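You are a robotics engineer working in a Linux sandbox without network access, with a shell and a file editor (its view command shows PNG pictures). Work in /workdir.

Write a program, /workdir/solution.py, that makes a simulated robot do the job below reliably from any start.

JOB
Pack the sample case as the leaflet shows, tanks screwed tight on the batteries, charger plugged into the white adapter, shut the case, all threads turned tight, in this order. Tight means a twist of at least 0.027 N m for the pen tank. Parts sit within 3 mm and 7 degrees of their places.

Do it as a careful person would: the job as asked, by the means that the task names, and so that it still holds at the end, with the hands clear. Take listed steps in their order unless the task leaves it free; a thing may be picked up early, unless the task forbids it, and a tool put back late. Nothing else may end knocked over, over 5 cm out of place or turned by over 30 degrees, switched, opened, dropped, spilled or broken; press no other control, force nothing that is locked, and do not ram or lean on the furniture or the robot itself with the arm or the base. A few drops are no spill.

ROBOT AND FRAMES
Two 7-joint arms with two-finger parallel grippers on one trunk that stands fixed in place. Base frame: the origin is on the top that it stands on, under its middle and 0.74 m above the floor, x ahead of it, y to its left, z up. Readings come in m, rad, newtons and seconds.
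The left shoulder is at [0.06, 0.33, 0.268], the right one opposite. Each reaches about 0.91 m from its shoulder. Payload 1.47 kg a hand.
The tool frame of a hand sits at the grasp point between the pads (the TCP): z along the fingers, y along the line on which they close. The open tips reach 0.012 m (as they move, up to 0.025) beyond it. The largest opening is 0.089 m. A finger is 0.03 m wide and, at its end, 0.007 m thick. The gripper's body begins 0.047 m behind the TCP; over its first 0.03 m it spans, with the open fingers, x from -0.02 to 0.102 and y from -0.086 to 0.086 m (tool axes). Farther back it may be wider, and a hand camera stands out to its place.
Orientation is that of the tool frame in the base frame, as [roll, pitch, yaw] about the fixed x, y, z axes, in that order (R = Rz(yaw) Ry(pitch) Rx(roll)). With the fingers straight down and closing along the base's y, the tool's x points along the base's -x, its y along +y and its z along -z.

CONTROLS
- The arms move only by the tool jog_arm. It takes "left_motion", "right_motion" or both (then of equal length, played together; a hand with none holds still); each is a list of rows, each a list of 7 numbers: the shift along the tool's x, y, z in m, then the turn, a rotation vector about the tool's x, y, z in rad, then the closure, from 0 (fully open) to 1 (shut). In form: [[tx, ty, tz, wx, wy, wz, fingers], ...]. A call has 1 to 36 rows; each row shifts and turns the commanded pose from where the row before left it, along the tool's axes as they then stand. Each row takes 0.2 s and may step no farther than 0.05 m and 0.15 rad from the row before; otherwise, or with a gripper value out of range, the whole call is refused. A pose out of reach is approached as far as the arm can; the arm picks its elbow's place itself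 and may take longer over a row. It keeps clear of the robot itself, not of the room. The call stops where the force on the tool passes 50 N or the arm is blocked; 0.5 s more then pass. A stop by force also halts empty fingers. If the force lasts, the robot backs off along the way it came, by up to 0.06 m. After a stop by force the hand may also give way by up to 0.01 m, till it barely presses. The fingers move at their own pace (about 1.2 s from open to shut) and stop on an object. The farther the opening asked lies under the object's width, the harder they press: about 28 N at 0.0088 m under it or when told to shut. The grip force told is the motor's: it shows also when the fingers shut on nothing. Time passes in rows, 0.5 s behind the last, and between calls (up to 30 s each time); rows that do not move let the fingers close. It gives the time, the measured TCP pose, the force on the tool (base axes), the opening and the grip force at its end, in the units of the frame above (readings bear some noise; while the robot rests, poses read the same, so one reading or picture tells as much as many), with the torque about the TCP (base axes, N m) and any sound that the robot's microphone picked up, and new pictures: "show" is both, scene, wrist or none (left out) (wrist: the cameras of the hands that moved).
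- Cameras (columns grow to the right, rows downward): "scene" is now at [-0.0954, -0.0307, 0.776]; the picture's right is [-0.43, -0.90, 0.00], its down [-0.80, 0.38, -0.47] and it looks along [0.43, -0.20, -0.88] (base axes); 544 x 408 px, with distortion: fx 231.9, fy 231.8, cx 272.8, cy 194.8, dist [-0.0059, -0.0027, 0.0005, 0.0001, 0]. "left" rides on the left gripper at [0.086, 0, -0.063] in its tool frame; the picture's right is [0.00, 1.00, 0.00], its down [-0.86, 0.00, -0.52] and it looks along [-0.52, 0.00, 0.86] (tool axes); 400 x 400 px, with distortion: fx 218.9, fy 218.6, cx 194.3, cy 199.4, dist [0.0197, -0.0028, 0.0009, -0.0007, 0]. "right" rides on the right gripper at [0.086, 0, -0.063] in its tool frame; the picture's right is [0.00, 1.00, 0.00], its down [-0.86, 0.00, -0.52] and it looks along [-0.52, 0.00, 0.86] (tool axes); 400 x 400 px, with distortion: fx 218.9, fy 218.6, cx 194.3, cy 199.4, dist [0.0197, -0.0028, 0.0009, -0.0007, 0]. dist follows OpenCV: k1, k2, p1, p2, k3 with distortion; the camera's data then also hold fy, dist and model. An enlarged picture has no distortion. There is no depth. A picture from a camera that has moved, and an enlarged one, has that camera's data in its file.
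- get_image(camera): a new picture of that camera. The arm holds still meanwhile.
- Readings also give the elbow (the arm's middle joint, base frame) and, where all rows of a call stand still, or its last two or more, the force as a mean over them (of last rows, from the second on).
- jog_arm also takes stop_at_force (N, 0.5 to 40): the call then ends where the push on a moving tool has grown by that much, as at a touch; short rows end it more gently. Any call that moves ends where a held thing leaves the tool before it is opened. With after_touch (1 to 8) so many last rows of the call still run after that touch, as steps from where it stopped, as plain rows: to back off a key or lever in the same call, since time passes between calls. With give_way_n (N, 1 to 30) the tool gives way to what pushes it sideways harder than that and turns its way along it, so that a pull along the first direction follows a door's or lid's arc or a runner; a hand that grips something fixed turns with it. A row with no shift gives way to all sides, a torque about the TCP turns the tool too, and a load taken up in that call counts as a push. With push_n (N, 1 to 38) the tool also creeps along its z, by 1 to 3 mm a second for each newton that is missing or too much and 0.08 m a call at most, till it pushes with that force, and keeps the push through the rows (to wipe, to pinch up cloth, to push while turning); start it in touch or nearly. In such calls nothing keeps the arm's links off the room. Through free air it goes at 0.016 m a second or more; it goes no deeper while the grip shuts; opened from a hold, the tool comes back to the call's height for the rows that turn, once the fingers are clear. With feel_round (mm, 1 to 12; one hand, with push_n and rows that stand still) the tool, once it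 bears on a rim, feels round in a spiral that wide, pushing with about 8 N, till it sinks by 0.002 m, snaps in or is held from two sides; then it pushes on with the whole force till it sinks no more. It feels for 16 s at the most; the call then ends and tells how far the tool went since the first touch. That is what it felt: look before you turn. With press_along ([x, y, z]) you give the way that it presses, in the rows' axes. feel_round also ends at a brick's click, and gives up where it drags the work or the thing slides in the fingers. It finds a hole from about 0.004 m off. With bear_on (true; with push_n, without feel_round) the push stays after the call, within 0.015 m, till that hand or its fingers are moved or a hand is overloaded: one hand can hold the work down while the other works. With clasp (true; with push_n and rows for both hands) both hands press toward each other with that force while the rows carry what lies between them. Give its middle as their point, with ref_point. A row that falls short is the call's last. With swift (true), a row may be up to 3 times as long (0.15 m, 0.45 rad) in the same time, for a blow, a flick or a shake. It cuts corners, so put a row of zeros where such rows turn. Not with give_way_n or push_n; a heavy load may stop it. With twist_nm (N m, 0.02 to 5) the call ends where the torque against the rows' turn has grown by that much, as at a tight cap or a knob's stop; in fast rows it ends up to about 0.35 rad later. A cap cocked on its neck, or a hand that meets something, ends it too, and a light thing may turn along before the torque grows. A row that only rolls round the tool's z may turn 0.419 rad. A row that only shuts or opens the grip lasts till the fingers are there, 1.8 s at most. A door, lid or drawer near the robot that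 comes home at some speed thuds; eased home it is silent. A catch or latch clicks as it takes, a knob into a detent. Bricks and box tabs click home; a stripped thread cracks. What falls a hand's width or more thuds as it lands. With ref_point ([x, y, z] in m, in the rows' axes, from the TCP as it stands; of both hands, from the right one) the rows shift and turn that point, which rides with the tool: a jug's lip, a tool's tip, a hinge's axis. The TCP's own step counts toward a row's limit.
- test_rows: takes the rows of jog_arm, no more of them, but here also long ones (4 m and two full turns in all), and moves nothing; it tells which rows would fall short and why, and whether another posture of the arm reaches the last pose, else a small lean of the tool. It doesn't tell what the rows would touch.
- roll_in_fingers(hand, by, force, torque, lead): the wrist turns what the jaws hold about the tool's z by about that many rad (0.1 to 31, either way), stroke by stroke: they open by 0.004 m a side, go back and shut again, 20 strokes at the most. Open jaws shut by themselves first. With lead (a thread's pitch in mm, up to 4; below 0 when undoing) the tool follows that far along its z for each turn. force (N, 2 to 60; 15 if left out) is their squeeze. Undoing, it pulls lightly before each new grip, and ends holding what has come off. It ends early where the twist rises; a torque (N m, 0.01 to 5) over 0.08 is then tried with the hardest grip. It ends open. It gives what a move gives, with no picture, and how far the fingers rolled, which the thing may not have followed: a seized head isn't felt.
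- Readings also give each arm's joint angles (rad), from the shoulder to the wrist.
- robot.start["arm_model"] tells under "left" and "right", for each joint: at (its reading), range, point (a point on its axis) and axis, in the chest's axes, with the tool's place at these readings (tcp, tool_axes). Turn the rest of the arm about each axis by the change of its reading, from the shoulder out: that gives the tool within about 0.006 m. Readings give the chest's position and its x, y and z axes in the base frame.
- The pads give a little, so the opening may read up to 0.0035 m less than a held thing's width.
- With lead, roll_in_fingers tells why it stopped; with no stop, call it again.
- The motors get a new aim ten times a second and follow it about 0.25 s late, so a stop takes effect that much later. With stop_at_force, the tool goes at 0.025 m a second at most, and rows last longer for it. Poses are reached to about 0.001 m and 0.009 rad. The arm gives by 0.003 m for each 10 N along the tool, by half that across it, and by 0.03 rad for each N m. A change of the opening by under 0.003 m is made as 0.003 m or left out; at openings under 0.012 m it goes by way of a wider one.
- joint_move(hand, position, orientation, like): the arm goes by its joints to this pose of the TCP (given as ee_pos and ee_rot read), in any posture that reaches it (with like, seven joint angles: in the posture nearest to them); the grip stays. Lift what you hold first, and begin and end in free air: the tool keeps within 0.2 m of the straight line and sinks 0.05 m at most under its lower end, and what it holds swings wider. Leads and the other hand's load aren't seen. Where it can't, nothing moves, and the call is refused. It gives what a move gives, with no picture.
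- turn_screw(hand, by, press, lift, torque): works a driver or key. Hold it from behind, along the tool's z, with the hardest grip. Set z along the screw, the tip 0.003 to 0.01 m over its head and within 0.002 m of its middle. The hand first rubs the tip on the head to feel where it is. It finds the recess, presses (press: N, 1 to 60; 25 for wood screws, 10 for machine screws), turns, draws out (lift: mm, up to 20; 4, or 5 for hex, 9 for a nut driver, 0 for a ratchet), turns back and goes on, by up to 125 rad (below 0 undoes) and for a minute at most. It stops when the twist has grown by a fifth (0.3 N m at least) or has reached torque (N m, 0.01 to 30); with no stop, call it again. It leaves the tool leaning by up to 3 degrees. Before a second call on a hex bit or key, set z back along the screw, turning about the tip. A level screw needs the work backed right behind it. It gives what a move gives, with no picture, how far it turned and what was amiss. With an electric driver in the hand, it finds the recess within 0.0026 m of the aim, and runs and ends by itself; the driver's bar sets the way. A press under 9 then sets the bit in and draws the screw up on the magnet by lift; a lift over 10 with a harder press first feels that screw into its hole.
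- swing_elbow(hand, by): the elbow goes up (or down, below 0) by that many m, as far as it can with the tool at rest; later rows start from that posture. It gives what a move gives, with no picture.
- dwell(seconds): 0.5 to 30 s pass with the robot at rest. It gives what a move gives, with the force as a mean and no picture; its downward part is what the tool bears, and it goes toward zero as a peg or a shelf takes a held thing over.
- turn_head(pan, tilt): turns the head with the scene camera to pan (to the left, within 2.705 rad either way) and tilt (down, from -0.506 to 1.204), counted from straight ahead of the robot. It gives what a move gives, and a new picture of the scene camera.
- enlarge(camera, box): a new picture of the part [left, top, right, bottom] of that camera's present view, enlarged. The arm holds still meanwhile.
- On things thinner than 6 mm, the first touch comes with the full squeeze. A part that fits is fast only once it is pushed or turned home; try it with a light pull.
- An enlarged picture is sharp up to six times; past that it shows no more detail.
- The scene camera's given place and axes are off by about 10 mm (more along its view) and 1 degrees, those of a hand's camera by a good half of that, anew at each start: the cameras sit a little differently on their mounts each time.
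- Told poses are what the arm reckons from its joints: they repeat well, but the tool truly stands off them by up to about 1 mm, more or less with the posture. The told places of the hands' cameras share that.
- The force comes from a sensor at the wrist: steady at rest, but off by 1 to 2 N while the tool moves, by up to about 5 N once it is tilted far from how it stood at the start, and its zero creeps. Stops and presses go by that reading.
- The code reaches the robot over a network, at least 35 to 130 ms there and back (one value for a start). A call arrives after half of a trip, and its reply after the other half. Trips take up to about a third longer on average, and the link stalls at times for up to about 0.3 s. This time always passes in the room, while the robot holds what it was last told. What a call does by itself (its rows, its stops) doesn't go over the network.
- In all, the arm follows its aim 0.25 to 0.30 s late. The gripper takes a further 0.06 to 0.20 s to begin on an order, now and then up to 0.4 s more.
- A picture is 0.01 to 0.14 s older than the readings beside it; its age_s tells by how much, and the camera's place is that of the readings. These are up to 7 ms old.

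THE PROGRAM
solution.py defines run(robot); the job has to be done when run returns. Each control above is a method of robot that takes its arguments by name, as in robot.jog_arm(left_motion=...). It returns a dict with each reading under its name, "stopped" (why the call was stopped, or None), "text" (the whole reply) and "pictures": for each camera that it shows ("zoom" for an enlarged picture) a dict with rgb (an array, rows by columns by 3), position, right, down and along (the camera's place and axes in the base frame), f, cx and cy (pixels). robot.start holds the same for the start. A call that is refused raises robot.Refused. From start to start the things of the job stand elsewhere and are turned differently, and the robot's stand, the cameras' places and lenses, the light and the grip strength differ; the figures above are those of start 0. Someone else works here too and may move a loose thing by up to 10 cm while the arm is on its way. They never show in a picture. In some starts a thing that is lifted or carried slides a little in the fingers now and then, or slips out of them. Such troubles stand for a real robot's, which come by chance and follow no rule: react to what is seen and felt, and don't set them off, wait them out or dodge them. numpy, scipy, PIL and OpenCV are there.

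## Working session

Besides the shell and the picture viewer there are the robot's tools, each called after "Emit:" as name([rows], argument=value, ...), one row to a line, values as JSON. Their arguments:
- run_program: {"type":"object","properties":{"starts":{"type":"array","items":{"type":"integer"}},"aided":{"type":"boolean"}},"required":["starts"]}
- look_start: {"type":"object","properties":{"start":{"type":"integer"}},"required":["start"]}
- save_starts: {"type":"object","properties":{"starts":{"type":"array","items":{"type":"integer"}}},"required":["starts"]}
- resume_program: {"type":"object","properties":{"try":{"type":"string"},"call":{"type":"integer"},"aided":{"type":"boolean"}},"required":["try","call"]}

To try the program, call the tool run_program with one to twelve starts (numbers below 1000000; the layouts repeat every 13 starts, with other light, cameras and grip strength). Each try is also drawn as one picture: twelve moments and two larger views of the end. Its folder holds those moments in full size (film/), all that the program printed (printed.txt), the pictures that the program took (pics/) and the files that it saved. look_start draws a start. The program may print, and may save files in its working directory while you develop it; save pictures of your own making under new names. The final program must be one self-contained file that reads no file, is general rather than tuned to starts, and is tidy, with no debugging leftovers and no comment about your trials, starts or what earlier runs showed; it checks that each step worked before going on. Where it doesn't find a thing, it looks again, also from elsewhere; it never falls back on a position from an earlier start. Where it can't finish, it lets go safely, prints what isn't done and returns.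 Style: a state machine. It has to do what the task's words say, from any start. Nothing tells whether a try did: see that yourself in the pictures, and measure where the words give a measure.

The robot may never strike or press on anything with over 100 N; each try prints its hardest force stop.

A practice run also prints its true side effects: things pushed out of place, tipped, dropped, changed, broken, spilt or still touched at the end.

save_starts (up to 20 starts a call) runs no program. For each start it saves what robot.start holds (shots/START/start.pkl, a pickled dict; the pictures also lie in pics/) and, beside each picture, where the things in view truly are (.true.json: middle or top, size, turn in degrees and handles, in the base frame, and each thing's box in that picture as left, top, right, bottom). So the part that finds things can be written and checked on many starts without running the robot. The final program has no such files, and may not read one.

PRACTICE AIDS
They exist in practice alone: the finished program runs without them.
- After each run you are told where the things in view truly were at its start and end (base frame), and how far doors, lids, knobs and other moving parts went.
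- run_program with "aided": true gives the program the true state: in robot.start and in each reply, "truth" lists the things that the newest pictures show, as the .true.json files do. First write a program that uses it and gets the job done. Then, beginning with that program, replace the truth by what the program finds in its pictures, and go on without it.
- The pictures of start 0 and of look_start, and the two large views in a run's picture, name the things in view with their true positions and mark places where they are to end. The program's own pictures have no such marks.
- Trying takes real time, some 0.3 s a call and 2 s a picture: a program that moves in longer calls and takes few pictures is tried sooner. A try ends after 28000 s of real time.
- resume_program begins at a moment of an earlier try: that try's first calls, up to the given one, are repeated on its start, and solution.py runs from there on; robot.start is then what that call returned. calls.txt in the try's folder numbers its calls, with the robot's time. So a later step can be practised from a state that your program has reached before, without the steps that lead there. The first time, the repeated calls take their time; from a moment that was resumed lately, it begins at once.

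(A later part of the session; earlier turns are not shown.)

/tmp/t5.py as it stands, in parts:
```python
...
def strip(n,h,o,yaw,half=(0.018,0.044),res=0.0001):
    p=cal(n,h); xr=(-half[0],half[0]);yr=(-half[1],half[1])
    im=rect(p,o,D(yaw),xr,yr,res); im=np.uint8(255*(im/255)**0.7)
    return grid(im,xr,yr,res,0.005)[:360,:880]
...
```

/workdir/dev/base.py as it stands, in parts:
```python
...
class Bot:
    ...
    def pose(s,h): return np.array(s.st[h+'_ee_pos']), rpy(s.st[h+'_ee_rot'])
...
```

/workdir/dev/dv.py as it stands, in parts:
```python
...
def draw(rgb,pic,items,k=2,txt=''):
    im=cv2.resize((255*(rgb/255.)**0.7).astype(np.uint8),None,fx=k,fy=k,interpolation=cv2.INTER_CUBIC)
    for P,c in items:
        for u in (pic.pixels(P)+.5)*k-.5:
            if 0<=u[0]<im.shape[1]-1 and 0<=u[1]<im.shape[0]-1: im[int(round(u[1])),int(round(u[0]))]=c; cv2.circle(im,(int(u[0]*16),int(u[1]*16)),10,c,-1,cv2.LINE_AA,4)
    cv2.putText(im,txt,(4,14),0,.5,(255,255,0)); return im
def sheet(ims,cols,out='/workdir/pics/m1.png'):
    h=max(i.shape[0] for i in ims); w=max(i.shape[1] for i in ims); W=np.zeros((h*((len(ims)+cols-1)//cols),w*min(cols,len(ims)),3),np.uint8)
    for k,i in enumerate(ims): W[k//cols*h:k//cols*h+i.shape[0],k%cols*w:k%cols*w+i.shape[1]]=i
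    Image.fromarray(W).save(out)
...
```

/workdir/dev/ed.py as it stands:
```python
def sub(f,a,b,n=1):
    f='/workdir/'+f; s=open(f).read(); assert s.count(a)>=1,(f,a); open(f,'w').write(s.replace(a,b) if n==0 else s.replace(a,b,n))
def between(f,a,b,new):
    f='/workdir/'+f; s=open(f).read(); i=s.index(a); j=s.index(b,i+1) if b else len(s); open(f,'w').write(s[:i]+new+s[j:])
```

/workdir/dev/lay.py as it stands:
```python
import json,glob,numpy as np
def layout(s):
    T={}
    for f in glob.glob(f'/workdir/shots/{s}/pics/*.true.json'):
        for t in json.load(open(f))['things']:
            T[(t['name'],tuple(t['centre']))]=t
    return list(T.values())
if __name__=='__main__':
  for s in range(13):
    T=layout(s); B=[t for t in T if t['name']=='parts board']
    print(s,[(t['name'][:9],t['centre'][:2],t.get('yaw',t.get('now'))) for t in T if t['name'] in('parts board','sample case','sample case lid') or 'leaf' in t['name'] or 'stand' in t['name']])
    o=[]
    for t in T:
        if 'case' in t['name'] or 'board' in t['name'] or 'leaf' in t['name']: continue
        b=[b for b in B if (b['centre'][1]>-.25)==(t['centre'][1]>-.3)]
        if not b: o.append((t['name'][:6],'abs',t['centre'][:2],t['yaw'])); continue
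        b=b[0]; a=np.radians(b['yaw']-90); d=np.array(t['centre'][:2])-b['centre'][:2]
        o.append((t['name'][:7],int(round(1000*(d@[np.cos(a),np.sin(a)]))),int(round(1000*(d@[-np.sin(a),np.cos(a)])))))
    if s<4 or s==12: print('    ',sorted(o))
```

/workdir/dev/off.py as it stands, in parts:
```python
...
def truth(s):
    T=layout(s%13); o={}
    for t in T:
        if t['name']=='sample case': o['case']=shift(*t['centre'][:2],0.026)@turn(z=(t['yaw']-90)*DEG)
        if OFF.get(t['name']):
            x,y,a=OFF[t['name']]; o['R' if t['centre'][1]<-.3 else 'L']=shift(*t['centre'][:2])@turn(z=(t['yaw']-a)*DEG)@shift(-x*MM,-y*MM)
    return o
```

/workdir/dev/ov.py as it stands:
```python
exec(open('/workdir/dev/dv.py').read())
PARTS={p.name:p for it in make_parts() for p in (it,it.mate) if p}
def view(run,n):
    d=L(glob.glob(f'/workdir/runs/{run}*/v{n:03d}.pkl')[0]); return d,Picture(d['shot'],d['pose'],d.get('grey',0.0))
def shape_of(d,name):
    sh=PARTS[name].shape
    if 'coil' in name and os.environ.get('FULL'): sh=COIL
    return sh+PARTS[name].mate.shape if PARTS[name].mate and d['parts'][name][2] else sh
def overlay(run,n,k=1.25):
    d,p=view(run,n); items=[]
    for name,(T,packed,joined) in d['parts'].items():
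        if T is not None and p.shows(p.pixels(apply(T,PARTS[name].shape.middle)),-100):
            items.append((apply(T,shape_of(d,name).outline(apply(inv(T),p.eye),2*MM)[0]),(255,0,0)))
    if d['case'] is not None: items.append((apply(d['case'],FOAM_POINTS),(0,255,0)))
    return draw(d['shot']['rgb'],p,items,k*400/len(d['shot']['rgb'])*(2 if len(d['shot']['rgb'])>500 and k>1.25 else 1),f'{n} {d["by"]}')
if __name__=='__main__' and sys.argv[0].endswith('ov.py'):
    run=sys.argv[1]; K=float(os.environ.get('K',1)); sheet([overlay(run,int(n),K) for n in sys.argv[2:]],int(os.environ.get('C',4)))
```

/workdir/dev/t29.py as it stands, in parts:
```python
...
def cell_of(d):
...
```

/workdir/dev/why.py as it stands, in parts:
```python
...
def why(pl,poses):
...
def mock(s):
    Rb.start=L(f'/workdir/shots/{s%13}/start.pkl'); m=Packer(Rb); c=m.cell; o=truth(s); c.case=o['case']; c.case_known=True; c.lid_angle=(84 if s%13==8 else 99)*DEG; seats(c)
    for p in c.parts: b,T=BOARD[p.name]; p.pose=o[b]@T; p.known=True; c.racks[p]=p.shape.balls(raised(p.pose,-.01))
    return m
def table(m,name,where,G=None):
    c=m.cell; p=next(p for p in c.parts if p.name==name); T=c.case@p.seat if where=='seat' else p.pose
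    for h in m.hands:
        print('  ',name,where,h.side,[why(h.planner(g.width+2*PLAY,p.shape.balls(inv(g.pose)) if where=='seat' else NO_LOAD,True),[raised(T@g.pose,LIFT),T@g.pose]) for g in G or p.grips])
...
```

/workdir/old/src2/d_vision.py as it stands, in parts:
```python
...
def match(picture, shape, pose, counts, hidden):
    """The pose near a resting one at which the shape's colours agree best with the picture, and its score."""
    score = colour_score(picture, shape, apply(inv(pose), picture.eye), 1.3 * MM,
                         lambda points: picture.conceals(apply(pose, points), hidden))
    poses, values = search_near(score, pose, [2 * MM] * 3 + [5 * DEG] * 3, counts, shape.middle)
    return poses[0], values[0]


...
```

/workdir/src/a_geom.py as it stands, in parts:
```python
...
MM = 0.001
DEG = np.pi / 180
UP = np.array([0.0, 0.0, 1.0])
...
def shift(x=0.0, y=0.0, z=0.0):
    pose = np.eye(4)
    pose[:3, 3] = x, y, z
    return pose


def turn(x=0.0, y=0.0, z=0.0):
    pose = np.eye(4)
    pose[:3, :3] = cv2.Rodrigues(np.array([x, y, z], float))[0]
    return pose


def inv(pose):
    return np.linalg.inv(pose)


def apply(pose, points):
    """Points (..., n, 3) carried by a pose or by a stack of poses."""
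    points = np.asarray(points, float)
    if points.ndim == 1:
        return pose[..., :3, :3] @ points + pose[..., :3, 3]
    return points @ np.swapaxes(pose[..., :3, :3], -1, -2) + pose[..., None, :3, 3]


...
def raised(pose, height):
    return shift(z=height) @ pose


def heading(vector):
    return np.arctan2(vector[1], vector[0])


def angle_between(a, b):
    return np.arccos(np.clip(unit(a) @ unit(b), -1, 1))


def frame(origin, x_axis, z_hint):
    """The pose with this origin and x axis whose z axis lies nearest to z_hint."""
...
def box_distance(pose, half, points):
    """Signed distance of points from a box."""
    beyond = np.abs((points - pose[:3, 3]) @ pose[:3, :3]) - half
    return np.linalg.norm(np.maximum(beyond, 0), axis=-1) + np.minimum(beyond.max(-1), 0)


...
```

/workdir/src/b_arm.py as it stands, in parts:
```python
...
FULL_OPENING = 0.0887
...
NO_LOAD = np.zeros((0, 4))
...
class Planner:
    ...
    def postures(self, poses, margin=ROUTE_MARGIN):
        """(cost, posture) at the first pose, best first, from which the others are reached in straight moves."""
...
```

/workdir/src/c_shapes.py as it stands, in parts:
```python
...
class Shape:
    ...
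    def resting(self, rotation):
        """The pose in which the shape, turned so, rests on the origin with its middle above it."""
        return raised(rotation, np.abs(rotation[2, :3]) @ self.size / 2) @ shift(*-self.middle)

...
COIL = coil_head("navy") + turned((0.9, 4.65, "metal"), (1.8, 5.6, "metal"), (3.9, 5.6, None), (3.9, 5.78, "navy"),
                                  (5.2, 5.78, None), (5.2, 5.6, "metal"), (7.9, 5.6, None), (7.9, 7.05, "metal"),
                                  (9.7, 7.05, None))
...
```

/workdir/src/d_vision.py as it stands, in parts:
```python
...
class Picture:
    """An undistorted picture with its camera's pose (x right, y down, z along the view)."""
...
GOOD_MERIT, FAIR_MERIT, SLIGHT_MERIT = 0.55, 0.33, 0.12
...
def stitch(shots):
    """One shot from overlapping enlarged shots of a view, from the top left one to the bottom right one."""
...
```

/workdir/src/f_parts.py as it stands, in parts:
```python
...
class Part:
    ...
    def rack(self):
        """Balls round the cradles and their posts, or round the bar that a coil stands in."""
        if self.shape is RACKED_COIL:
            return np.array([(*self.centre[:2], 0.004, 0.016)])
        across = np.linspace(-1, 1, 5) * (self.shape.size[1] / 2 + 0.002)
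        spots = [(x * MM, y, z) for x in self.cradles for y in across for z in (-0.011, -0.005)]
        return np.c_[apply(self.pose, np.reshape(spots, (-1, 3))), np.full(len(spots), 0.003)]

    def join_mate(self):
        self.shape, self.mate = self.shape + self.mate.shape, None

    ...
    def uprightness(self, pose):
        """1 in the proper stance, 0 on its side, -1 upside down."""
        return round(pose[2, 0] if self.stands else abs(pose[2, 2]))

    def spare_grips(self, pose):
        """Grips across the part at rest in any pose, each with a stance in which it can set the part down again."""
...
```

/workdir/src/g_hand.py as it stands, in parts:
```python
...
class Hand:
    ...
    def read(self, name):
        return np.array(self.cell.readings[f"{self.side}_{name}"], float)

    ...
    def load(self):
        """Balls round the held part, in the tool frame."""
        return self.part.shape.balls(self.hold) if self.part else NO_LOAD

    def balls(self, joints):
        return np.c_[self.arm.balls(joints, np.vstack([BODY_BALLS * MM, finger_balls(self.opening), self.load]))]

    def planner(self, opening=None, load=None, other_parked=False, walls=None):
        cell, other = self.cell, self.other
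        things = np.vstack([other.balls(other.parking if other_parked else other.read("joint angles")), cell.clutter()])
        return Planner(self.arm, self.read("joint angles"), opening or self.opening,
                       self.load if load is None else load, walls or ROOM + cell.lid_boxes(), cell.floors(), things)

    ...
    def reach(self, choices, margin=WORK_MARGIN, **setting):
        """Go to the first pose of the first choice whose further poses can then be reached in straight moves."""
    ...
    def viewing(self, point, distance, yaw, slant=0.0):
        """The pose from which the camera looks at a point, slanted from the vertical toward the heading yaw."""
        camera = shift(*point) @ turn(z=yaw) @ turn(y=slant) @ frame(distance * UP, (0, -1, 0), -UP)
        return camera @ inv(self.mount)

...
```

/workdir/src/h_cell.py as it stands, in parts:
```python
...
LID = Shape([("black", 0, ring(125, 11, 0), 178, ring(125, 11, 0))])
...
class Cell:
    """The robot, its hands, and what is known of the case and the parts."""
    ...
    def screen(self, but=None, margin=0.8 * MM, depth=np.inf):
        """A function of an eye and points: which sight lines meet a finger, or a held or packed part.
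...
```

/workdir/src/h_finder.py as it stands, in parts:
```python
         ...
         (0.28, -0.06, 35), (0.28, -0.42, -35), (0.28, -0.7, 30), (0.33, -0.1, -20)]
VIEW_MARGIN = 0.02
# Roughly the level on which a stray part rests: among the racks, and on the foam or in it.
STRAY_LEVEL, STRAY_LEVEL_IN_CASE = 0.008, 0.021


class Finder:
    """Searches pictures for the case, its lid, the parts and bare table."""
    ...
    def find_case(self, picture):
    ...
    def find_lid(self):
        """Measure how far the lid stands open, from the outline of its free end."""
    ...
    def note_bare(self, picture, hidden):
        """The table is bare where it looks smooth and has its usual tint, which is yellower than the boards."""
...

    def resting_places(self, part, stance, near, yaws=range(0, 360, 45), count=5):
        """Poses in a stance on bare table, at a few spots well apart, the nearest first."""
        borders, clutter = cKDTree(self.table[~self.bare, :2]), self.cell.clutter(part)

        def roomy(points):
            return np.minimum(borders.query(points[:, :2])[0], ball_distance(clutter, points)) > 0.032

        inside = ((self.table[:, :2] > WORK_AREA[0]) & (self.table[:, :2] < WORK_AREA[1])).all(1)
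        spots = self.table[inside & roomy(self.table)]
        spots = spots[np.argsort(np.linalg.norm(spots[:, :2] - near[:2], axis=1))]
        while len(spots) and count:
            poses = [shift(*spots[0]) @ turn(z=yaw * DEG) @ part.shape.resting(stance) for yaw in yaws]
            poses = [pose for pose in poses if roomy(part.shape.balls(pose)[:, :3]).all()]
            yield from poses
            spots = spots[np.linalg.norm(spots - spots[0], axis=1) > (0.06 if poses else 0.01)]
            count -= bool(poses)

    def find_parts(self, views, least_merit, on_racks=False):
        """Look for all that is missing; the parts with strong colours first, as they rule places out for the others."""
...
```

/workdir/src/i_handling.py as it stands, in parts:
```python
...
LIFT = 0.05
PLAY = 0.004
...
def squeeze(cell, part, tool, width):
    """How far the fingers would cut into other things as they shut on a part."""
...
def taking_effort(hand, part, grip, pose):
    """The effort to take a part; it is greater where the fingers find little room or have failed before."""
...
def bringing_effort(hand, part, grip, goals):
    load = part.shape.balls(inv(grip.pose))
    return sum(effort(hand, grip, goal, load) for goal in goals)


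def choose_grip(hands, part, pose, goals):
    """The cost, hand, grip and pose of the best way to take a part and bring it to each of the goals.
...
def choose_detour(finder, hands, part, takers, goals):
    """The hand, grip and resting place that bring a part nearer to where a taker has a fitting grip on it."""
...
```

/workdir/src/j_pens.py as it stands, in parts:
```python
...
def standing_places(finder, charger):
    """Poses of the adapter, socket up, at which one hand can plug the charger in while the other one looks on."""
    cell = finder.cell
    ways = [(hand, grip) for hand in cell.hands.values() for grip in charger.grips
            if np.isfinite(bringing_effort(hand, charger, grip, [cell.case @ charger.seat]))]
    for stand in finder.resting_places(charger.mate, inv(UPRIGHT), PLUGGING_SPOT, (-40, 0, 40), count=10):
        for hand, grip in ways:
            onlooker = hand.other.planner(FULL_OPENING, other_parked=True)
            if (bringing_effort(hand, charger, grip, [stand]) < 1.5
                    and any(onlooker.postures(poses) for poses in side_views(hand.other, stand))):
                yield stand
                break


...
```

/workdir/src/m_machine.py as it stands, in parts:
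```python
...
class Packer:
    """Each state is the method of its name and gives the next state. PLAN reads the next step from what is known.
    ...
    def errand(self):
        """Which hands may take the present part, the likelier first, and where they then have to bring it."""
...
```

```bash
cd /workdir && cat > dev/t45.py <<'E'
# how marginal is the adapter's detour in layout 0?  t45.py
exec(open('/workdir/dev/why.py').read())
Cell.note=lambda *a:0
s=int(sys.argv[1]) if sys.argv[1:] else 0
for lid in (95,96,98,100):
    m=mock(s); c=m.cell; c.lid_angle=lid*DEG
    for p in c.parts: p.on_rack=True; c.racks[p]=p.rack()
    for p in c.items[:3]:
        if p.mate: p.join_mate()
        p.packed=True
    part=c.items[3].mate; out=[]
    for grip,stance in part.spare_grips(part.pose):
        for h in m.hands:
            e=taking_effort(h,part,grip,part.pose); T=part.pose@grip.pose
            w=why(h.planner(grip.width+2*PLAY,NO_LOAD,True),[raised(T,LIFT),T])
            if w!='unreachable' and int(w.split()[0])>-12: out.append('%s w%.0f z%s e%.1f sq%.1f %s'%(h.side[0],grip.width*1e3,T[:3,2].round(2),e,squeeze(c,part,T,grip.width)*1e3,w))
    print(lid); print('\n'.join(out))
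E
python3 dev/t45.py
```

```text
95
l w40 z[ 0.02 -0.34 -0.94] einf sq-0.0 -9 wall6/b7
r w40 z[ 0.02 -0.34 -0.94] einf sq-0.0 -9 wall6/b7
l w40 z[ 0.03 -0.57 -0.82] einf sq-0.0 1 wall6/b7
r w40 z[ 0.03 -0.57 -0.82] einf sq-0.0 1 wall6/b7
l w40 z[ 0.  0. -1.] einf sq-0.0 -10 wall6/b-1
r w40 z[ 0.  0. -1.] einf sq-0.0 -9 wall6/b-1
l w40 z[ 0.02 -0.34 -0.94] e1.9 sq-0.0 15 wall6/b5
r w40 z[ 0.02 -0.34 -0.94] e1.4 sq-0.0 15 wall6/b5
l w40 z[ 0.03 -0.57 -0.82] e1.9 sq-0.0 16 things/b7
r w40 z[ 0.03 -0.57 -0.82] e1.4 sq-0.0 16 things/b7
l w30 z[ 0.34  0.02 -0.94] einf sq-0.0 -6 wall2/b-7
r w30 z[ 0.34  0.02 -0.94] e2.2 sq-0.0 11 wall6/b8
l w30 z[ 0.34  0.02 -0.94] einf sq-0.0 -8 wall0/b7
r w30 z[ 0.34  0.02 -0.94] einf sq-0.0 -8 wall0/b7
l w40 z[ 0.  0. -1.] einf sq-0.0 -10 wall6/b-1
r w40 z[ 0.  0. -1.] einf sq-0.0 -9 wall6/b-1
96
l w40 z[ 0.03 -0.57 -0.82] einf sq-0.0 -2 wall6/b7
r w40 z[ 0.03 -0.57 -0.82] einf sq-0.0 -2 wall6/b7
l w40 z[ 0.02 -0.34 -0.94] e2.0 sq-0.0 13 wall6/b5
r w40 z[ 0.02 -0.34 -0.94] e1.6 sq-0.0 13 wall6/b5
l w40 z[ 0.03 -0.57 -0.82] e1.9 sq-0.0 16 things/b7
r w40 z[ 0.03 -0.57 -0.82] e1.4 sq-0.0 16 things/b7
l w30 z[ 0.34  0.02 -0.94] einf sq-0.0 -6 wall2/b-7
r w30 z[ 0.34  0.02 -0.94] e2.2 sq-0.0 10 wall6/b8
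l w30 z[ 0.34  0.02 -0.94] einf sq-0.0 -8 wall0/b7
r w30 z[ 0.34  0.02 -0.94] einf sq-0.0 -8 wall0/b7
98
l w40 z[ 0.03 -0.57 -0.82] einf sq-0.0 -7 wall6/b7
r w40 z[ 0.03 -0.57 -0.82] einf sq-0.0 -7 wall6/b7
l w40 z[ 0.02 -0.34 -0.94] e2.3 sq-0.0 8 wall6/b5
r w40 z[ 0.02 -0.34 -0.94] e1.9 sq-0.0 8 wall6/b5
l w40 z[ 0.03 -0.57 -0.82] e1.9 sq-0.0 16 things/b7
r w40 z[ 0.03 -0.57 -0.82] e1.4 sq-0.0 16 things/b7
l w30 z[ 0.34  0.02 -0.94] einf sq-0.0 -6 wall2/b-7
r w30 z[ 0.34  0.02 -0.94] e2.3 sq-0.0 9 wall6/b8
l w30 z[ 0.34  0.02 -0.94] einf sq-0.0 -8 wall0/b7
r w30 z[ 0.34  0.02 -0.94] einf sq-0.0 -8 wall0/b7
100
l w40 z[ 0.03 -0.57 -0.82] einf sq-0.0 -11 wall6/b7
r w40 z[ 0.03 -0.57 -0.82] einf sq-0.0 -11 wall6/b7
l w40 z[ 0.02 -0.34 -0.94] einf sq-0.0 4 wall6/b5
r w40 z[ 0.02 -0.34 -0.94] einf sq-0.0 4 wall6/b5
l w40 z[ 0.03 -0.57 -0.82] e1.9 sq-0.0 16 things/b7
r w40 z[ 0.03 -0.57 -0.82] e1.4 sq-0.0 16 things/b7
l w30 z[ 0.34  0.02 -0.94] einf sq-0.0 -6 wall2/b-7
r w30 z[ 0.34  0.02 -0.94] e2.3 sq-0.0 9 wall6/b8
l w30 z[ 0.34  0.02 -0.94] einf sq-0.0 -8 wall0/b7
r w30 z[ 0.34  0.02 -0.94] einf sq-0.0 -8 wall0/b7
```

```bash
cd /workdir && cat dev/off.py; ls runs/041_start104/pics/*.png | sed -n 13,34p | xargs -n1 basename | tr '\n' ' '
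```

```text
import os; os.environ['OMP_NUM_THREADS']='1'; os.environ['OPENBLAS_NUM_THREADS']='1'
import glob,pickle,time,sys,json
sys.path.insert(0,'/workdir/dev')
exec(''.join(open(f).read() for f in sorted(glob.glob('/workdir/src/*.py'))))
np.set_printoptions(precision=4,suppress=True,linewidth=170)
from lay import layout
def L(f): return pickle.load(open(f,'rb'))
OFF={'pen tank':None,'plug-in charger':(-16,-75,90),'white mains adapter':(-90,-75,90),'seal tin':(60,55,90),'car adapter':(-95,24,180),
 'purple pen battery':(55,31,90+90),'white pen battery':(105,31,180),'cherry sample bottle':(-56,30,270),'menthol sample bottle':(-56,80,270),'tobacco sample bottle':(-56,-20,270),'vanilla sample bottle':(-56,-70,270)}
def truth(s):
    T=layout(s%13); o={}
    for t in T:
        if t['name']=='sample case': o['case']=shift(*t['centre'][:2],0.026)@turn(z=(t['yaw']-90)*DEG)
        if OFF.get(t['name']):
            x,y,a=OFF[t['name']]; o['R' if t['centre'][1]<-.3 else 'L']=shift(*t['centre'][:2])@turn(z=(t['yaw']-a)*DEG)@shift(-x*MM,-y*MM)
    return o
037_zoom.png 038_zoom.png 039_zoom.png 040_zoom.png 045_zoom.png 046_zoom.png 047_zoom.png 048_zoom.png 056_zoom.png 057_zoom.png 058_zoom.png 059_zoom.png 062_zoom.png 063_zoom.png 064_zoom.png 065_zoom.png 076_zoom.png 081_zoom.png 092_zoom.png 101_zoom.png 112_zoom.png 120_zoom.png 
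```

```bash
cd /workdir && cat > dev/t46.py <<'E'
# replay the survey of a clean run from its saved pics: t46.py RUNDIR REFDIR(probe run, same start) n n n n (first tile of each overview)
exec(open('/workdir/dev/t29.py').read())
run,ref=sys.argv[1:3]; s=int(run.split('start')[1])
def shot(n):
    j=json.load(open(f'/workdir/runs/{run}/pics/{n:03d}_zoom.json')); j['rgb']=np.array(Image.open(f'/workdir/runs/{run}/pics/{n:03d}_zoom.png').convert('RGB')); return j
Rb.start=L(f'/workdir/shots/{s%13}/start.pkl'); m=Packer(Rb); c=m.cell; f=m.finder; N=[]; Cell.note=lambda self,*a: N.append(a); vs=[]; ims=[]
O=[d for d in (L(x) for x in sorted(glob.glob(f'/workdir/runs/{ref}/v0[01]*.pkl'))) if len(d['shot']['rgb'])>500][:4]
grey={}
for n,d in zip(map(int,sys.argv[3:]),O):
    sh=stitch([shot(n+k) for k in range(4)]); side=d['side']
    cam=frame(sh['position'],sh['right'],sh['along']); ref_cam=frame(d['shot']['position'],d['shot']['right'],d['shot']['along'])
    pose=cam@inv(ref_cam)@d['pose']
    if side not in grey: grey[side]=Picture(sh,pose).grey()
    p=Picture(sh,pose,grey[side]); print(side,grey[side],d['grey'])
    for k,(tool,op,name,hold) in d['hands'].items():
        tool=cam@inv(ref_cam)@tool if k==side else tool
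        c.readings[k+'_ee_pos']=tool[:3,3]; c.readings[k+'_ee_rot']=Rotation.from_matrix(tool[:3,:3]).as_euler('xyz'); c.readings[k+'_grip_width']=op
    if not c.case_known: f.find_case(p)
    h=c.screen(margin=2*MM); f.note_bare(p,h); vs.append((p,h,sh))
f.find_parts([v[:2] for v in vs],GOOD_MERIT,True); o=truth(s)
for p in c.parts:
    if not p.known: print(p.name,'MISSING'); continue
    T=min((o[b]@T for n,(b,T) in BOARD.items() if n==p.name or n[:4]==p.name[:4] and n[:4] in('tank','coil')),key=lambda T:np.linalg.norm(T[:3,3]-p.pose[:3,3]))
    print(p.name,'%.1f mm %.0f deg'%(np.linalg.norm(apply(T,p.shape.middle)-p.centre)*1e3,angle_between(T[:3,0],p.pose[:3,0])/DEG),end='; ')
print('bare',f.bare.sum())
sheet([draw(np.clip(sh['rgb'],0,255),p,[(f.table[f.bare],(0,255,0))],.7) for p,h,sh in vs],2)
pickle.dump((f.bare,c.case,{p.name:p.pose for p in c.parts}),open('/tmp/t46.pkl','wb'))
E
python3 dev/t46.py 041_start104 042_start104 37 45 56 62
```

```text
right [4.8124 4.8202 4.8102] [4.8135 4.8211 4.8115]
right [4.8124 4.8202 4.8102] [4.8135 4.8211 4.8115]
left [4.4161 4.4187 4.3695] [4.4189 4.4181 4.3707]
left [4.4161 4.4187 4.3695] [4.4189 4.4181 4.3707]
white battery 1.7 mm 0 deg; purple battery 1.7 mm 1 deg; car adapter 0.9 mm 1 deg; charger 1.0 mm 1 deg; red bottle 2.3 mm 1 deg; yellow bottle 2.7 mm 1 deg; green bottle 2.2 mm 1 deg; brown bottle 2.5 mm 1 deg; tin 0.4 mm 1 deg; coil 1 1.8 mm 1 deg; coil 2 2.0 mm 1 deg; coil 3 1.3 mm 1 deg; tank 1 0.9 mm 0 deg; tank 2 0.9 mm 0 deg; white adapter 1.1 mm 1 deg; bare 8673
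```

View /workdir/pics/m1.png

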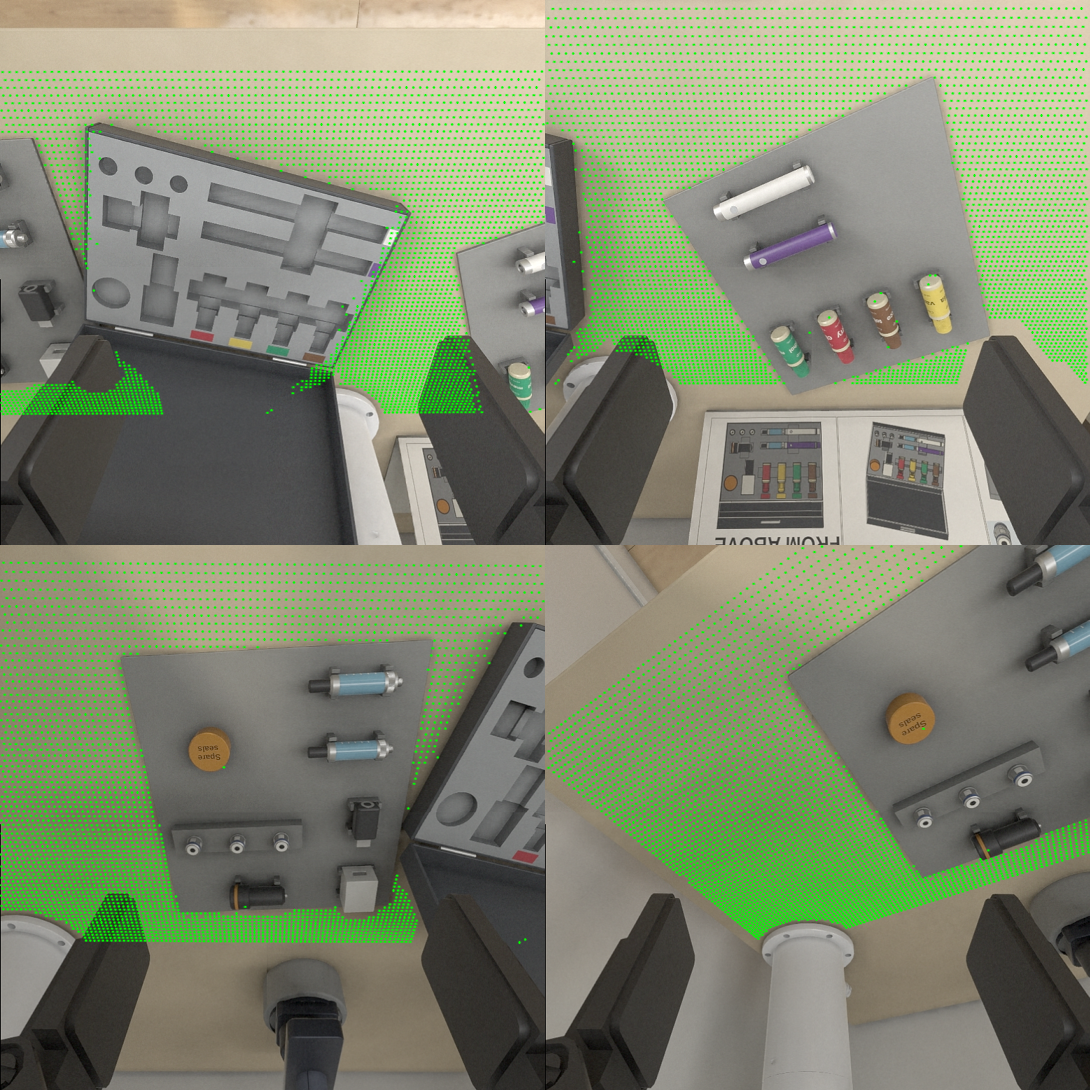

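```bash
cd /workdir && cat > dev/t47.py <<'E'
exec(open('/workdir/dev/why.py').read())
Cell.note=lambda *a:0
bare,case,poses=L('/tmp/t46.pkl')
for lid in range(94,103):
    m=mock(0); c=m.cell; c.lid_angle=lid*DEG; c.case=case; m.finder.bare=bare
    for p in c.parts: p.pose=poses[p.name]; p.on_rack=True; c.racks[p]=p.rack()
    for p in c.items[:3]:
        if p.mate: p.join_mate()
        p.packed=True
    m.item=c.items[3]; m.part=part=m.item.mate; t0=time.time()
    takers,goals=m.errand()
    d=choose_detour(m.finder,list(m.hands),part,takers,goals)
    E=sorted(round(float(taking_effort(h,part,g,part.pose)),1) for g,_ in part.spare_grips(part.pose) for h in m.hands)[:6]
    print(lid,len(m.stands),E,d and (d[0].side,d[1].width,d[2][:3,3].round(2)),'%.0fs'%(time.time()-t0),flush=True)
E
python3 dev/t47.py
```

```text
94 4 [1.3, 1.4, 1.9, 1.9, 2.1, inf] ('right', np.float64(0.02994755424176115), array([0.2 , 0.18, 0.01])) 4s
95 4 [1.4, 1.5, 1.9, 1.9, 2.2, inf] ('right', np.float64(0.02994755424176115), array([0.2 , 0.18, 0.01])) 4s
96 4 [1.4, 1.6, 1.9, 2.0, 2.2, inf] ('right', np.float64(0.02994755424176115), array([0.2 , 0.18, 0.01])) 4s
97 4 [1.4, 1.8, 1.9, 2.2, 2.2, inf] ('right', np.float64(0.02994755424176115), array([0.2 , 0.18, 0.01])) 4s
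98 4 [1.4, 1.9, 1.9, 2.3, 2.3, inf] ('right', np.float64(0.02994755424176115), array([0.2 , 0.18, 0.01])) 4s
99 4 [1.4, 1.9, 2.3, inf, inf, inf] ('right', np.float64(0.02994755424176115), array([0.2 , 0.18, 0.01])) 4s
100 4 [1.4, 1.9, 2.3, inf, inf, inf] ('right', np.float64(0.02994755424176115), array([0.2 , 0.18, 0.01])) 3s
101 4 [1.4, 1.9, 2.4, inf, inf, inf] ('right', np.float64(0.02994755424176115), array([0.2 , 0.18, 0.01])) 4s
102 4 [1.4, 1.9, inf, inf, inf, inf] None 5s
```

```bash
cd /workdir && cat > dev/t48.py <<'E'
exec(open('/workdir/dev/why.py').read())
Cell.note=lambda *a:0
bare,case,poses=L('/tmp/t46.pkl')
m=mock(0); c=m.cell; c.lid_angle=98*DEG; c.case=case; m.finder.bare=bare
for p in c.parts: p.pose=poses[p.name]; p.on_rack=True; c.racks[p]=p.rack()
for p in c.items[:3]:
    if p.mate: p.join_mate()
    p.packed=True
m.item=c.items[3]; m.part=part=m.item.mate; takers,goals=m.errand(); print([t.side for t in takers],goals[0][:3,3])
for g,st in part.spare_grips(part.pose):
    for h in m.hands:
        e=taking_effort(h,part,g,part.pose)
        if np.isfinite(e):
            R=list(m.finder.resting_places(part,st,part.centre)); B=np.array([bringing_effort(h,part,g,[r]) for r in R])
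            Nx=[choose_grip(takers,part,r,goals)[0] for r,b in zip(R,B) if b<4][:12]
            print(h.side,round(g.width,3),round(e,1),'upright',part.uprightness(st),len(R),'bring',np.sort(B)[:4].round(1),'next',np.round(Nx,1),'spots',np.unique(np.round([r[:2,3] for r in R[::8]],2),axis=0).tolist())
            if not np.isfinite(B).any(): print('    ',[why(h.planner(g.width+2*PLAY,part.shape.balls(inv(g.pose)),True),[raised(r@g.pose,LIFT),r@g.pose]) for r in R[:8]])
E
python3 dev/t48.py; python3 - <<'E'
import sys; sys.argv=['x']
exec(open('/workdir/dev/t29.py').read())
d,p=view('042_start104',14); j=json.load(open('/workdir/runs/041_start104/pics/076_zoom.json')); j['rgb']=np.array(Image.open('/workdir/runs/041_start104/pics/076_zoom.png').convert('RGB'))
pose=frame(j['position'],j['right'],j['along'])@inv(frame(d['shot']['position'],d['shot']['right'],d['shot']['along']))@d['pose']
c=cell_of(d); c.case=L('/tmp/t46.pkl')[1]; c.case_known=True; f=Finder(c); P=Picture(j,pose,d['grey']); Cell.note=lambda s,*a: print(a)
h=c.hands[d['side']]; f.look_at=lambda *a: h; h.look=lambda: P; f.find_lid(); print(j['position'],d['shot']['position'])
E
```

```text
['left', 'right'] [0.33 0.24 0.04]
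left 0.04 2.3 upright 1 12 bring [1.7 1.8 inf inf] next [inf inf] spots [[0.08, 0.09], [0.1, 0.01]]
right 0.04 1.9 upright 1 12 bring [0.5 0.6 0.8 1. ] next [inf inf inf inf 2.6] spots [[0.08, 0.09], [0.1, 0.01]]
left 0.04 1.9 upright 1 12 bring [1.9 1.9 inf inf] next [inf inf] spots [[0.08, 0.09], [0.1, 0.01]]
right 0.04 1.4 upright 1 12 bring [1.3 1.9 2.5 inf] next [inf inf inf] spots [[0.08, 0.09], [0.1, 0.01]]
right 0.03 2.3 upright 1 12 bring [0.2 0.7 1.6 3. ] next [inf inf inf 2.6 inf] spots [[0.08, 0.09], [0.1, 0.01]]
('lid at', np.float64(96.0), np.float64(0.8372775943913826))
[0.3614, -0.244, 0.3966] [ 0.3606 -0.2434  0.3963]
```

```bash
cd /workdir && python3 - <<'E'
exec(open('dev/ed.py').read())
sub('src/h_finder.py','''yaws=range(0, 360, 45), count=5):
        """Poses in a stance on bare table, at a few spots well apart, the nearest first."""''','''yaws=range(0, 360, 45), count=10):
        """Poses in a stance on bare table, at a few spots well apart; first those that are near and in easy reach."""''')
sub('src/h_finder.py','''np.argsort(np.linalg.norm(spots[:, :2] - near[:2], axis=1))]''','''np.argsort(np.linalg.norm(spots[:, :2] - near[:2], axis=1) + np.abs(spots[:, 0] - EASY_REACH))]''')
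sub('src/h_finder.py','''VIEW_MARGIN = 0.02
''','''VIEW_MARGIN = 0.02
# How far ahead both hands work most easily.
EASY_REACH = 0.33
''')
sub('src/j_pens.py','''(-40, 0, 40), count=10):''','''(-40, 0, 40)):''')
E
python3 dev/t47.py; python3 dev/t48.py; grep -l "slipped out" runs/0[2-4]*/log.txt | grep -v -E "runs/03[678]" | while read f; do echo $f; grep -B3 -A6 "slipped out" $f | grep -E "stop|TROUBLE|pinpoint|PLACE|heard" | cut -c1-230; done; sed -n 548,558p runs/040_start78/calls.txt; cat dev/drop.py
```

```text
94 4 [1.3, 1.4, 1.9, 1.9, 2.1, inf] ('right', np.float64(0.02994755424176115), array([0.35, 0.19, 0.01])) 3s
95 4 [1.4, 1.5, 1.9, 1.9, 2.2, inf] ('right', np.float64(0.02994755424176115), array([0.35, 0.19, 0.01])) 3s
96 4 [1.4, 1.6, 1.9, 2.0, 2.2, inf] ('right', np.float64(0.02994755424176115), array([0.35, 0.19, 0.01])) 3s
97 4 [1.4, 1.8, 1.9, 2.2, 2.2, inf] ('right', np.float64(0.02994755424176115), array([0.35, 0.19, 0.01])) 3s
98 4 [1.4, 1.9, 1.9, 2.3, 2.3, inf] ('right', np.float64(0.02994755424176115), array([0.35, 0.19, 0.01])) 3s
99 4 [1.4, 1.9, 2.3, inf, inf, inf] ('right', np.float64(0.02994755424176115), array([0.35, 0.19, 0.01])) 3s
100 4 [1.4, 1.9, 2.3, inf, inf, inf] ('right', np.float64(0.02994755424176115), array([0.35, 0.19, 0.01])) 4s
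101 4 [1.4, 1.9, 2.4, inf, inf, inf] ('right', np.float64(0.02994755424176115), array([0.35, 0.19, 0.01])) 3s
102 4 [1.4, 1.9, inf, inf, inf, inf] ('right', np.float64(0.04002377712088058), array([0.31, 0.19, 0.01])) 3s
['left', 'right'] [0.33 0.24 0.04]
left 0.04 2.3 upright 1 32 bring [0.3 0.4 0.4 0.4] next [2.6 1.9 3.1 inf inf inf 2.3 1.9 1.9 2.1 3.7 inf] spots [[0.19, 0.18], [0.29, 0.25], [0.31, 0.19], [0.31, 0.25]]
right 0.04 1.9 upright 1 32 bring [0.3 0.3 0.3 0.3] next [2.6 1.9 3.1 1.9 inf inf inf inf 2.3 1.9 inf 3.7] spots [[0.19, 0.18], [0.29, 0.25], [0.31, 0.19], [0.31, 0.25]]
left 0.04 1.9 upright 1 32 bring [1.2 1.2 1.2 1.2] next [2.6 1.9 3.1 1.9 inf inf inf 2.3 1.9 1.9 inf 3.7] spots [[0.19, 0.18], [0.29, 0.25], [0.31, 0.19], [0.31, 0.25]]
right 0.04 1.4 upright 1 32 bring [1.2 1.2 1.3 1.3] next [2.6 3.1 1.9 inf inf inf inf 2.3 1.9 inf 3.7 2.3] spots [[0.19, 0.18], [0.29, 0.25], [0.31, 0.19], [0.31, 0.25]]
right 0.03 2.3 upright 1 32 bring [0.2 0.2 0.2 0.2] next [1.9 2.6 1.9 3.1 2.1 inf inf inf inf 1.9 2.3 3.7] spots [[0.23, 0.18], [0.27, 0.23], [0.33, 0.27], [0.35, 0.19]]
runs/022_start3/log.txt
    [103] stop joint_move: stopped (left hand): the held thing left the tool; the commanded pose is now the measured one
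  TROUBLE the tank 1 slipped out of the left hand [call 103]
    [119] heard thud
runs/026_start37/log.txt
PLACE tin [call 487, t 788, real 1104]
    [491] stop joint_move: stopped (left hand): the held thing left the tool; the commanded pose is now the measured one
    [491] heard thud
  TROUBLE the tin slipped out of the left hand [call 491]
runs/032_start44/log.txt
    [496] stop jog_arm: stopped in row 1 (left hand): the held thing left the tool; the commanded pose is now the measured one
  TROUBLE the coil 1 slipped out of the left hand [call 496]
runs/034_start42/log.txt
PLACE coil 1 [call 512, t 822, real 1109]
    [514] stop joint_move: stopped (left hand): the held thing left the tool; the commanded pose is now the measured one
  TROUBLE the coil 1 slipped out of the left hand [call 514]
runs/035_start42/log.txt
    [144] stop joint_move: stopped (left hand): the held thing left the tool; the commanded pose is now the measured one
    [144] heard thud
runs/040_start78/log.txt
PLACE coil 1 [call 555, t 922, real 1038]
    [556] stop joint_move: stopped (left hand): the held thing left the tool; the commanded pose is now the measured one
  TROUBLE the coil 1 slipped out of the left hand [call 556]
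548 913.4 s joint_move
549 915.0 s joint_move
550 915.1 s enlarge
551 916.3 s jog_arm
552 917.2 s jog_arm
553 918.9 s jog_arm
554 920.3 s jog_arm
555 922.0 s jog_arm
556 924.1 s joint_move
557 926.2 s jog_arm
558 927.9 s joint_move
# drop test: DROPS parts per run are let fall somewhere on their way; an item that cannot be recovered is skipped
_log['max']=99; TRIES_PER_ITEM=7; _D=dict(R=None,plan=None)
_KINDS=[['tank 1','white battery','tank 2','purple battery'],['car adapter','white adapter','charger'],['red bottle','yellow bottle','green bottle','brown bottle'],['tin','coil 1'],['coil 2','coil 3']]
_sw=Hand.swing
def _swing(self,pose,joints):
    if _D['R'] is None:
        R=_D['R']=np.random.default_rng(int(self.cell.robot.start['pictures']['left']['rgb'].sum())); _D['plan']={str(R.choice(k)):R.uniform() for k in _KINDS}; _say('DROPS',_D['plan'])
    p=self.part
    if p and p.name in _D['plan'] and not p.loose and self.set_down is None and _D['R'].uniform()<(.3 if p.mate or 'tank' in p.name else .6):
        q=self.read('joint angles'); q=q+(joints-q)*_D['R'].uniform(.1,1); del _D['plan'][p.name]
        try: _sw(self,self.arm.tool(q),q)
        except Refusal: pass
        _say('DROP',p.name,'joined' if p in self.cell.items and not p.mate else '',self.side,apply(self.held,p.shape.middle),'in case',apply(inv(self.cell.case),apply(self.held,p.shape.middle)))
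        _D['last']=p; self.cell.call('jog_arm',**{self.side+'_motion':[[0.]*6+[1-(self.opening+.008)/FULL_OPENING]]}); self.jog([np.zeros(6)])
    return _sw(self,pose,joints)
Hand.swing=_swing
def run(robot):
    m=Packer(robot); fin=Packer.finish; Packer.finish=lambda s:0; out=[]
    for _ in range(5):
        m.run()
        if m.is_shut or m.item is None: break
        it=m.item; _say('GIVE UP',it.name); out.append(it.name)
        for h in m.hands:
            try: h.back_out(); m.let_go(h)
            except MISHAPS as e: _say('  giveup',e); h.part=None; h.open_to(.04)
        m.cell.items.remove(it); m.item=m.part=None; m.troubles=[]; m.steps=[]
    _say('RESULT',out,m.is_shut); fin(m)
import builtins; print=lambda *a,**k: builtins.print(*a,**k) if k else None
```

```bash
cd /workdir && python3 - <<'E'
import glob,re,pickle,numpy as np
for f in sorted(glob.glob('runs/03[678]_start*/log.txt')):
    L=open(f).read().split('\n')
    for i,l in enumerate(L):
        m=re.match(r'DROP (tin|coil \d)\s+(\w+) \[(.*?)\]',l)
        if not m: continue
        at=np.array(m.group(3).split(),float)
        nxt=[x for x in L[i+1:i+60]]
        pin=next((x for x in nxt if 'pinpoint [' in x),'')
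        end=next((k for k,x in enumerate(L[i:]) if 'seated '+m.group(1) in x or 'GIVE UP' in x),-1)
        tr=sum('TROUBLE' in x for x in L[i:i+end])
        print(f[5:16],m.group(1),at,re.findall(r'\[(.*?)\]',pin)[1:],'troubles',tr,L[i+end][:30].strip())
E
for s in 103 107 108; do python3 - <<E
import re
L=open('/workdir/runs/041_start$s/calls.txt').read().split('\n')
print($s,len(L))
E
done; ls runs/041_start107/film
```

```text
103 617
107 1378
108 648
00_0s.png
01_38s.png
02_114s.png
03_162s.png
04_321s.png
05_487s.png
06_743s.png
07_1027s.png
08_1269s.png
09_1482s.png
10_1839s.png
11_2152s.png
```

```bash
cd /workdir && grep -h -E "^DROP (tin|coil)" runs/03[678]_start*/log.txt | head -3; python3 - <<'E'
import glob,re,pickle,numpy as np
for f in sorted(glob.glob('runs/03[78]_start*/log.txt')):
    L=open(f).read().split('\n')
    for i,l in enumerate(L):
        m=re.match(r'DROP (tin|coil \d)\s+(?:joined )?(\w+) \[(.*?)\]',l)
        if not m: continue
        at=np.array(m.group(3).split(),float)
        pin=next((x for x in L[i+1:i+80] if 'pinpoint [' in x),'')
        end=next((k for k,x in enumerate(L[i:]) if 'seated '+m.group(1) in x or 'GIVE UP' in x),-1)
        tr=sum('TROUBLE' in x for x in L[i:i+end])
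        print(f[5:16],m.group(1),at,re.findall(r'\[(.*?)\]',pin)[1:],'troubles',tr,L[i+end][:30].strip())
E
```

```text
DROP coil 3 joined left [0.27 0.01 0.08] in case [-0.09  0.22  0.05]
DROP tin joined left [0.31 0.03 0.07] in case [-0.    0.27  0.04]
DROP tin joined left [ 0.2  -0.14  0.07] in case [-0.02  0.13  0.04]
037_start58 tin [ 0.2  -0.14  0.07] ['155.87 -72.77   8.48', '-0.11 -0.03 -0.99'] troubles 1 v112 seated tin 0.96 0.77
037_start59 tin [0.3  0.13 0.07] ['299.98  86.37  20.51', '-0.01  1.    0.05'] troubles 1 v97 seated tin 0.97 0.69 [
037_start59 coil 3 [0.26 0.12 0.08] ['256.2  118.26  14.84', '-0.  0.  1.'] troubles 1 v116 seated coil 3 0.85 0.
037_start61 coil 1 [ 0.25 -0.02  0.11] ['225.84 -22.79  10.26', '-0.98  0.21 -0.05'] troubles 1 v199 seated coil 1 0.82 0.
037_start61 coil 3 [0.26 0.14 0.07] ['269.09 144.83  13.14', '-0.41 -0.27  0.87'] troubles 7 GIVE UP coil 3
037_start63 coil 1 [ 0.27 -0.08  0.09] [' 311.59 -108.      7.08', '-0.86  0.5  -0.05'] troubles 1 v108 seated coil 1 0.81 0.
037_start63 coil 3 [ 0.34 -0.14  0.09] [' 368.56 -128.55    7.4 ', ' 0.92  0.37 -0.1 '] troubles 1 v131 seated coil 3 0.81 0.
037_start64 coil 1 [ 0.34 -0.13  0.08] [' 338.77 -126.95   36.24', '-0.02 -0.    1.  '] troubles 1 v192 seated coil 1 0.81 0.
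037_start64 coil 3 [0.3  0.04 0.09] ['413.32  12.13   7.52', '-0.89 -0.45 -0.07'] troubles 1 v210 seated coil 3 0.81 0.
038_start65 tin [0.32 0.04 0.07] ['325.5   37.74  12.03', '-0.1   0.03 -0.99'] troubles 2 v134 seated tin 0 0.55 [ 0
038_start65 coil 3 [0.25 0.05 0.08] ['305.38 106.67  11.64', '-0.8  -0.6  -0.07'] troubles 6 v170 seated coil 3 0 0.82
038_start66 coil 1 [0.24 0.04 0.08] ['243.01  41.22  14.04', '-0.01  0.    1.  '] troubles 2 v109 seated coil 1 0 0.81
038_start66 coil 3 [ 0.21 -0.1   0.1 ] [' 191.29 -348.73   28.77', '-0.89 -0.03  0.46'] troubles 7 GIVE UP coil 3
038_start67 tin [0.33 0.03 0.09] ['313.53 130.67  14.32', ' 0.02 -0.02  1.  '] troubles 1 v105 seated tin 0 0.55 [ 0
038_start67 coil 3 [ 0.36 -0.18  0.08] [' 426.99 -255.6     7.32', ' 0.66  0.75 -0.06'] troubles 1 v128 seated coil 3 0 0.77
038_start68 coil 1 [ 0.34 -0.08  0.08] ['332.78 -21.03  11.88', '-0.14  0.99  0.04'] troubles 7 GIVE UP coil 1
038_start69 tin [0.28 0.03 0.07] [] troubles 7 GIVE UP tin
038_start69 coil 3 [0.25 0.1  0.08] ['250.37  98.14  14.87', '-0.02  0.04  1.  '] troubles 1 v171 seated coil 3 0 0.78
038_start70 coil 3 [ 0.26 -0.09  0.1 ] [' 226.34 -124.89    8.09', '-0.74 -0.67 -0.06'] troubles 1 v131 seated coil 3 0 0.72
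```

```bash
cd /workdir && cat > dev/t49.py <<'E'
# where can a lying coil be taken / pinpointed?  t49.py LAYOUT LID
exec(open('/workdir/dev/why.py').read())
Cell.note=lambda *a:0
s,lid=int(sys.argv[1]),float(sys.argv[2])
m=mock(s); c=m.cell; c.lid_angle=lid*DEG
for p in c.parts: p.on_rack=True; c.racks[p]=p.rack()
for p in c.items[:-1]:
    if p.mate: p.join_mate()
    p.packed=True
part=c.items[-1]; part.shape=COIL; part.on_rack=False
def can_view(pt,slants):
    for h in m.hands:
        pl=h.planner(FULL_OPENING,other_parked=True)
        for d in (.18,.24,.32):
            for sl in slants:
                for sw in (0,-45,45,-90,90,-135,135):
                    if pl.postures([h.viewing(pt,d,sw*DEG,sl*DEG)],VIEW_MARGIN): return True
    return False
print('case',c.case[:2,3],heading(c.case[:3,0])/DEG)
ys=np.arange(.2,-.5,-.05); print('      ',' '.join('%4.0f'%(y*100) for y in ys))
for x in (.2,.17,.14,.11,.08,.05,.02):
    row=''
    for y in ys:
        pt=np.array([x,y,0.])
        if box_distance(c.case@shift(-.012),(.11,.135,1),pt)<0: row+='   # '; continue
        n=0
        for yaw in (20,110,200,290):
            part.pose=shift(*pt)@turn(z=yaw*DEG)@COIL.resting(np.eye(4))
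            n+=any(taking_effort(h,part,g,part.pose)<6 for g,_ in part.spare_grips(part.pose) for h in m.hands)
        row+='   %d '%n
    print('%.2f  '%x,row,flush=True)
E
(python3 dev/t49.py 3 100 > /tmp/a.txt &) ; python3 dev/t49.py 3 70; sleep 20; cat /tmp/a.txt
```

```text
case [ 0.281 -0.243] -6.0
         20   15   10    5    0   -5  -10  -15  -20  -25  -30  -35  -40  -45
0.20      4    4    2    0    4    4    #    #    #    #    #    #    4    2 
0.17      4    4    4    4    4    0    0    #    #    #    #    #    4    0 
0.14      4    4    4    4    4    0    4    4    0    0    0    0    4    4 
0.11      4    4    4    4    4    4    4    4    4    4    0    0    1    4 
0.08      4    4    4    1    0    4    4    4    4    4    0    0    0    0 
0.05      4    4    4    0    0    0    0    4    4    0    0    0    0    0 
0.02      4    4    4    0    0    0    4    4    4    0    0    0    0    0 
case [ 0.281 -0.243] -6.0
         20   15   10    5    0   -5  -10  -15  -20  -25  -30  -35  -40  -45
0.20      4    4    2    0    4    4    #    #    #    #    #    #    4    2 
0.17      4    4    4    4    4    0    0    #    #    #    #    #    1    0 
0.14      4    4    4    4    4    0    0    0    0    0    0    0    4    4 
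0.11      4    4    4    4    4    2    4    0    0    0    0    0    1    4 
0.08      4    4    4    1    0    0    4    0    4    4    0    0    0    0 
0.05      4    4    4    0    0    0    0    0    4    0    0    0    0    0 
```

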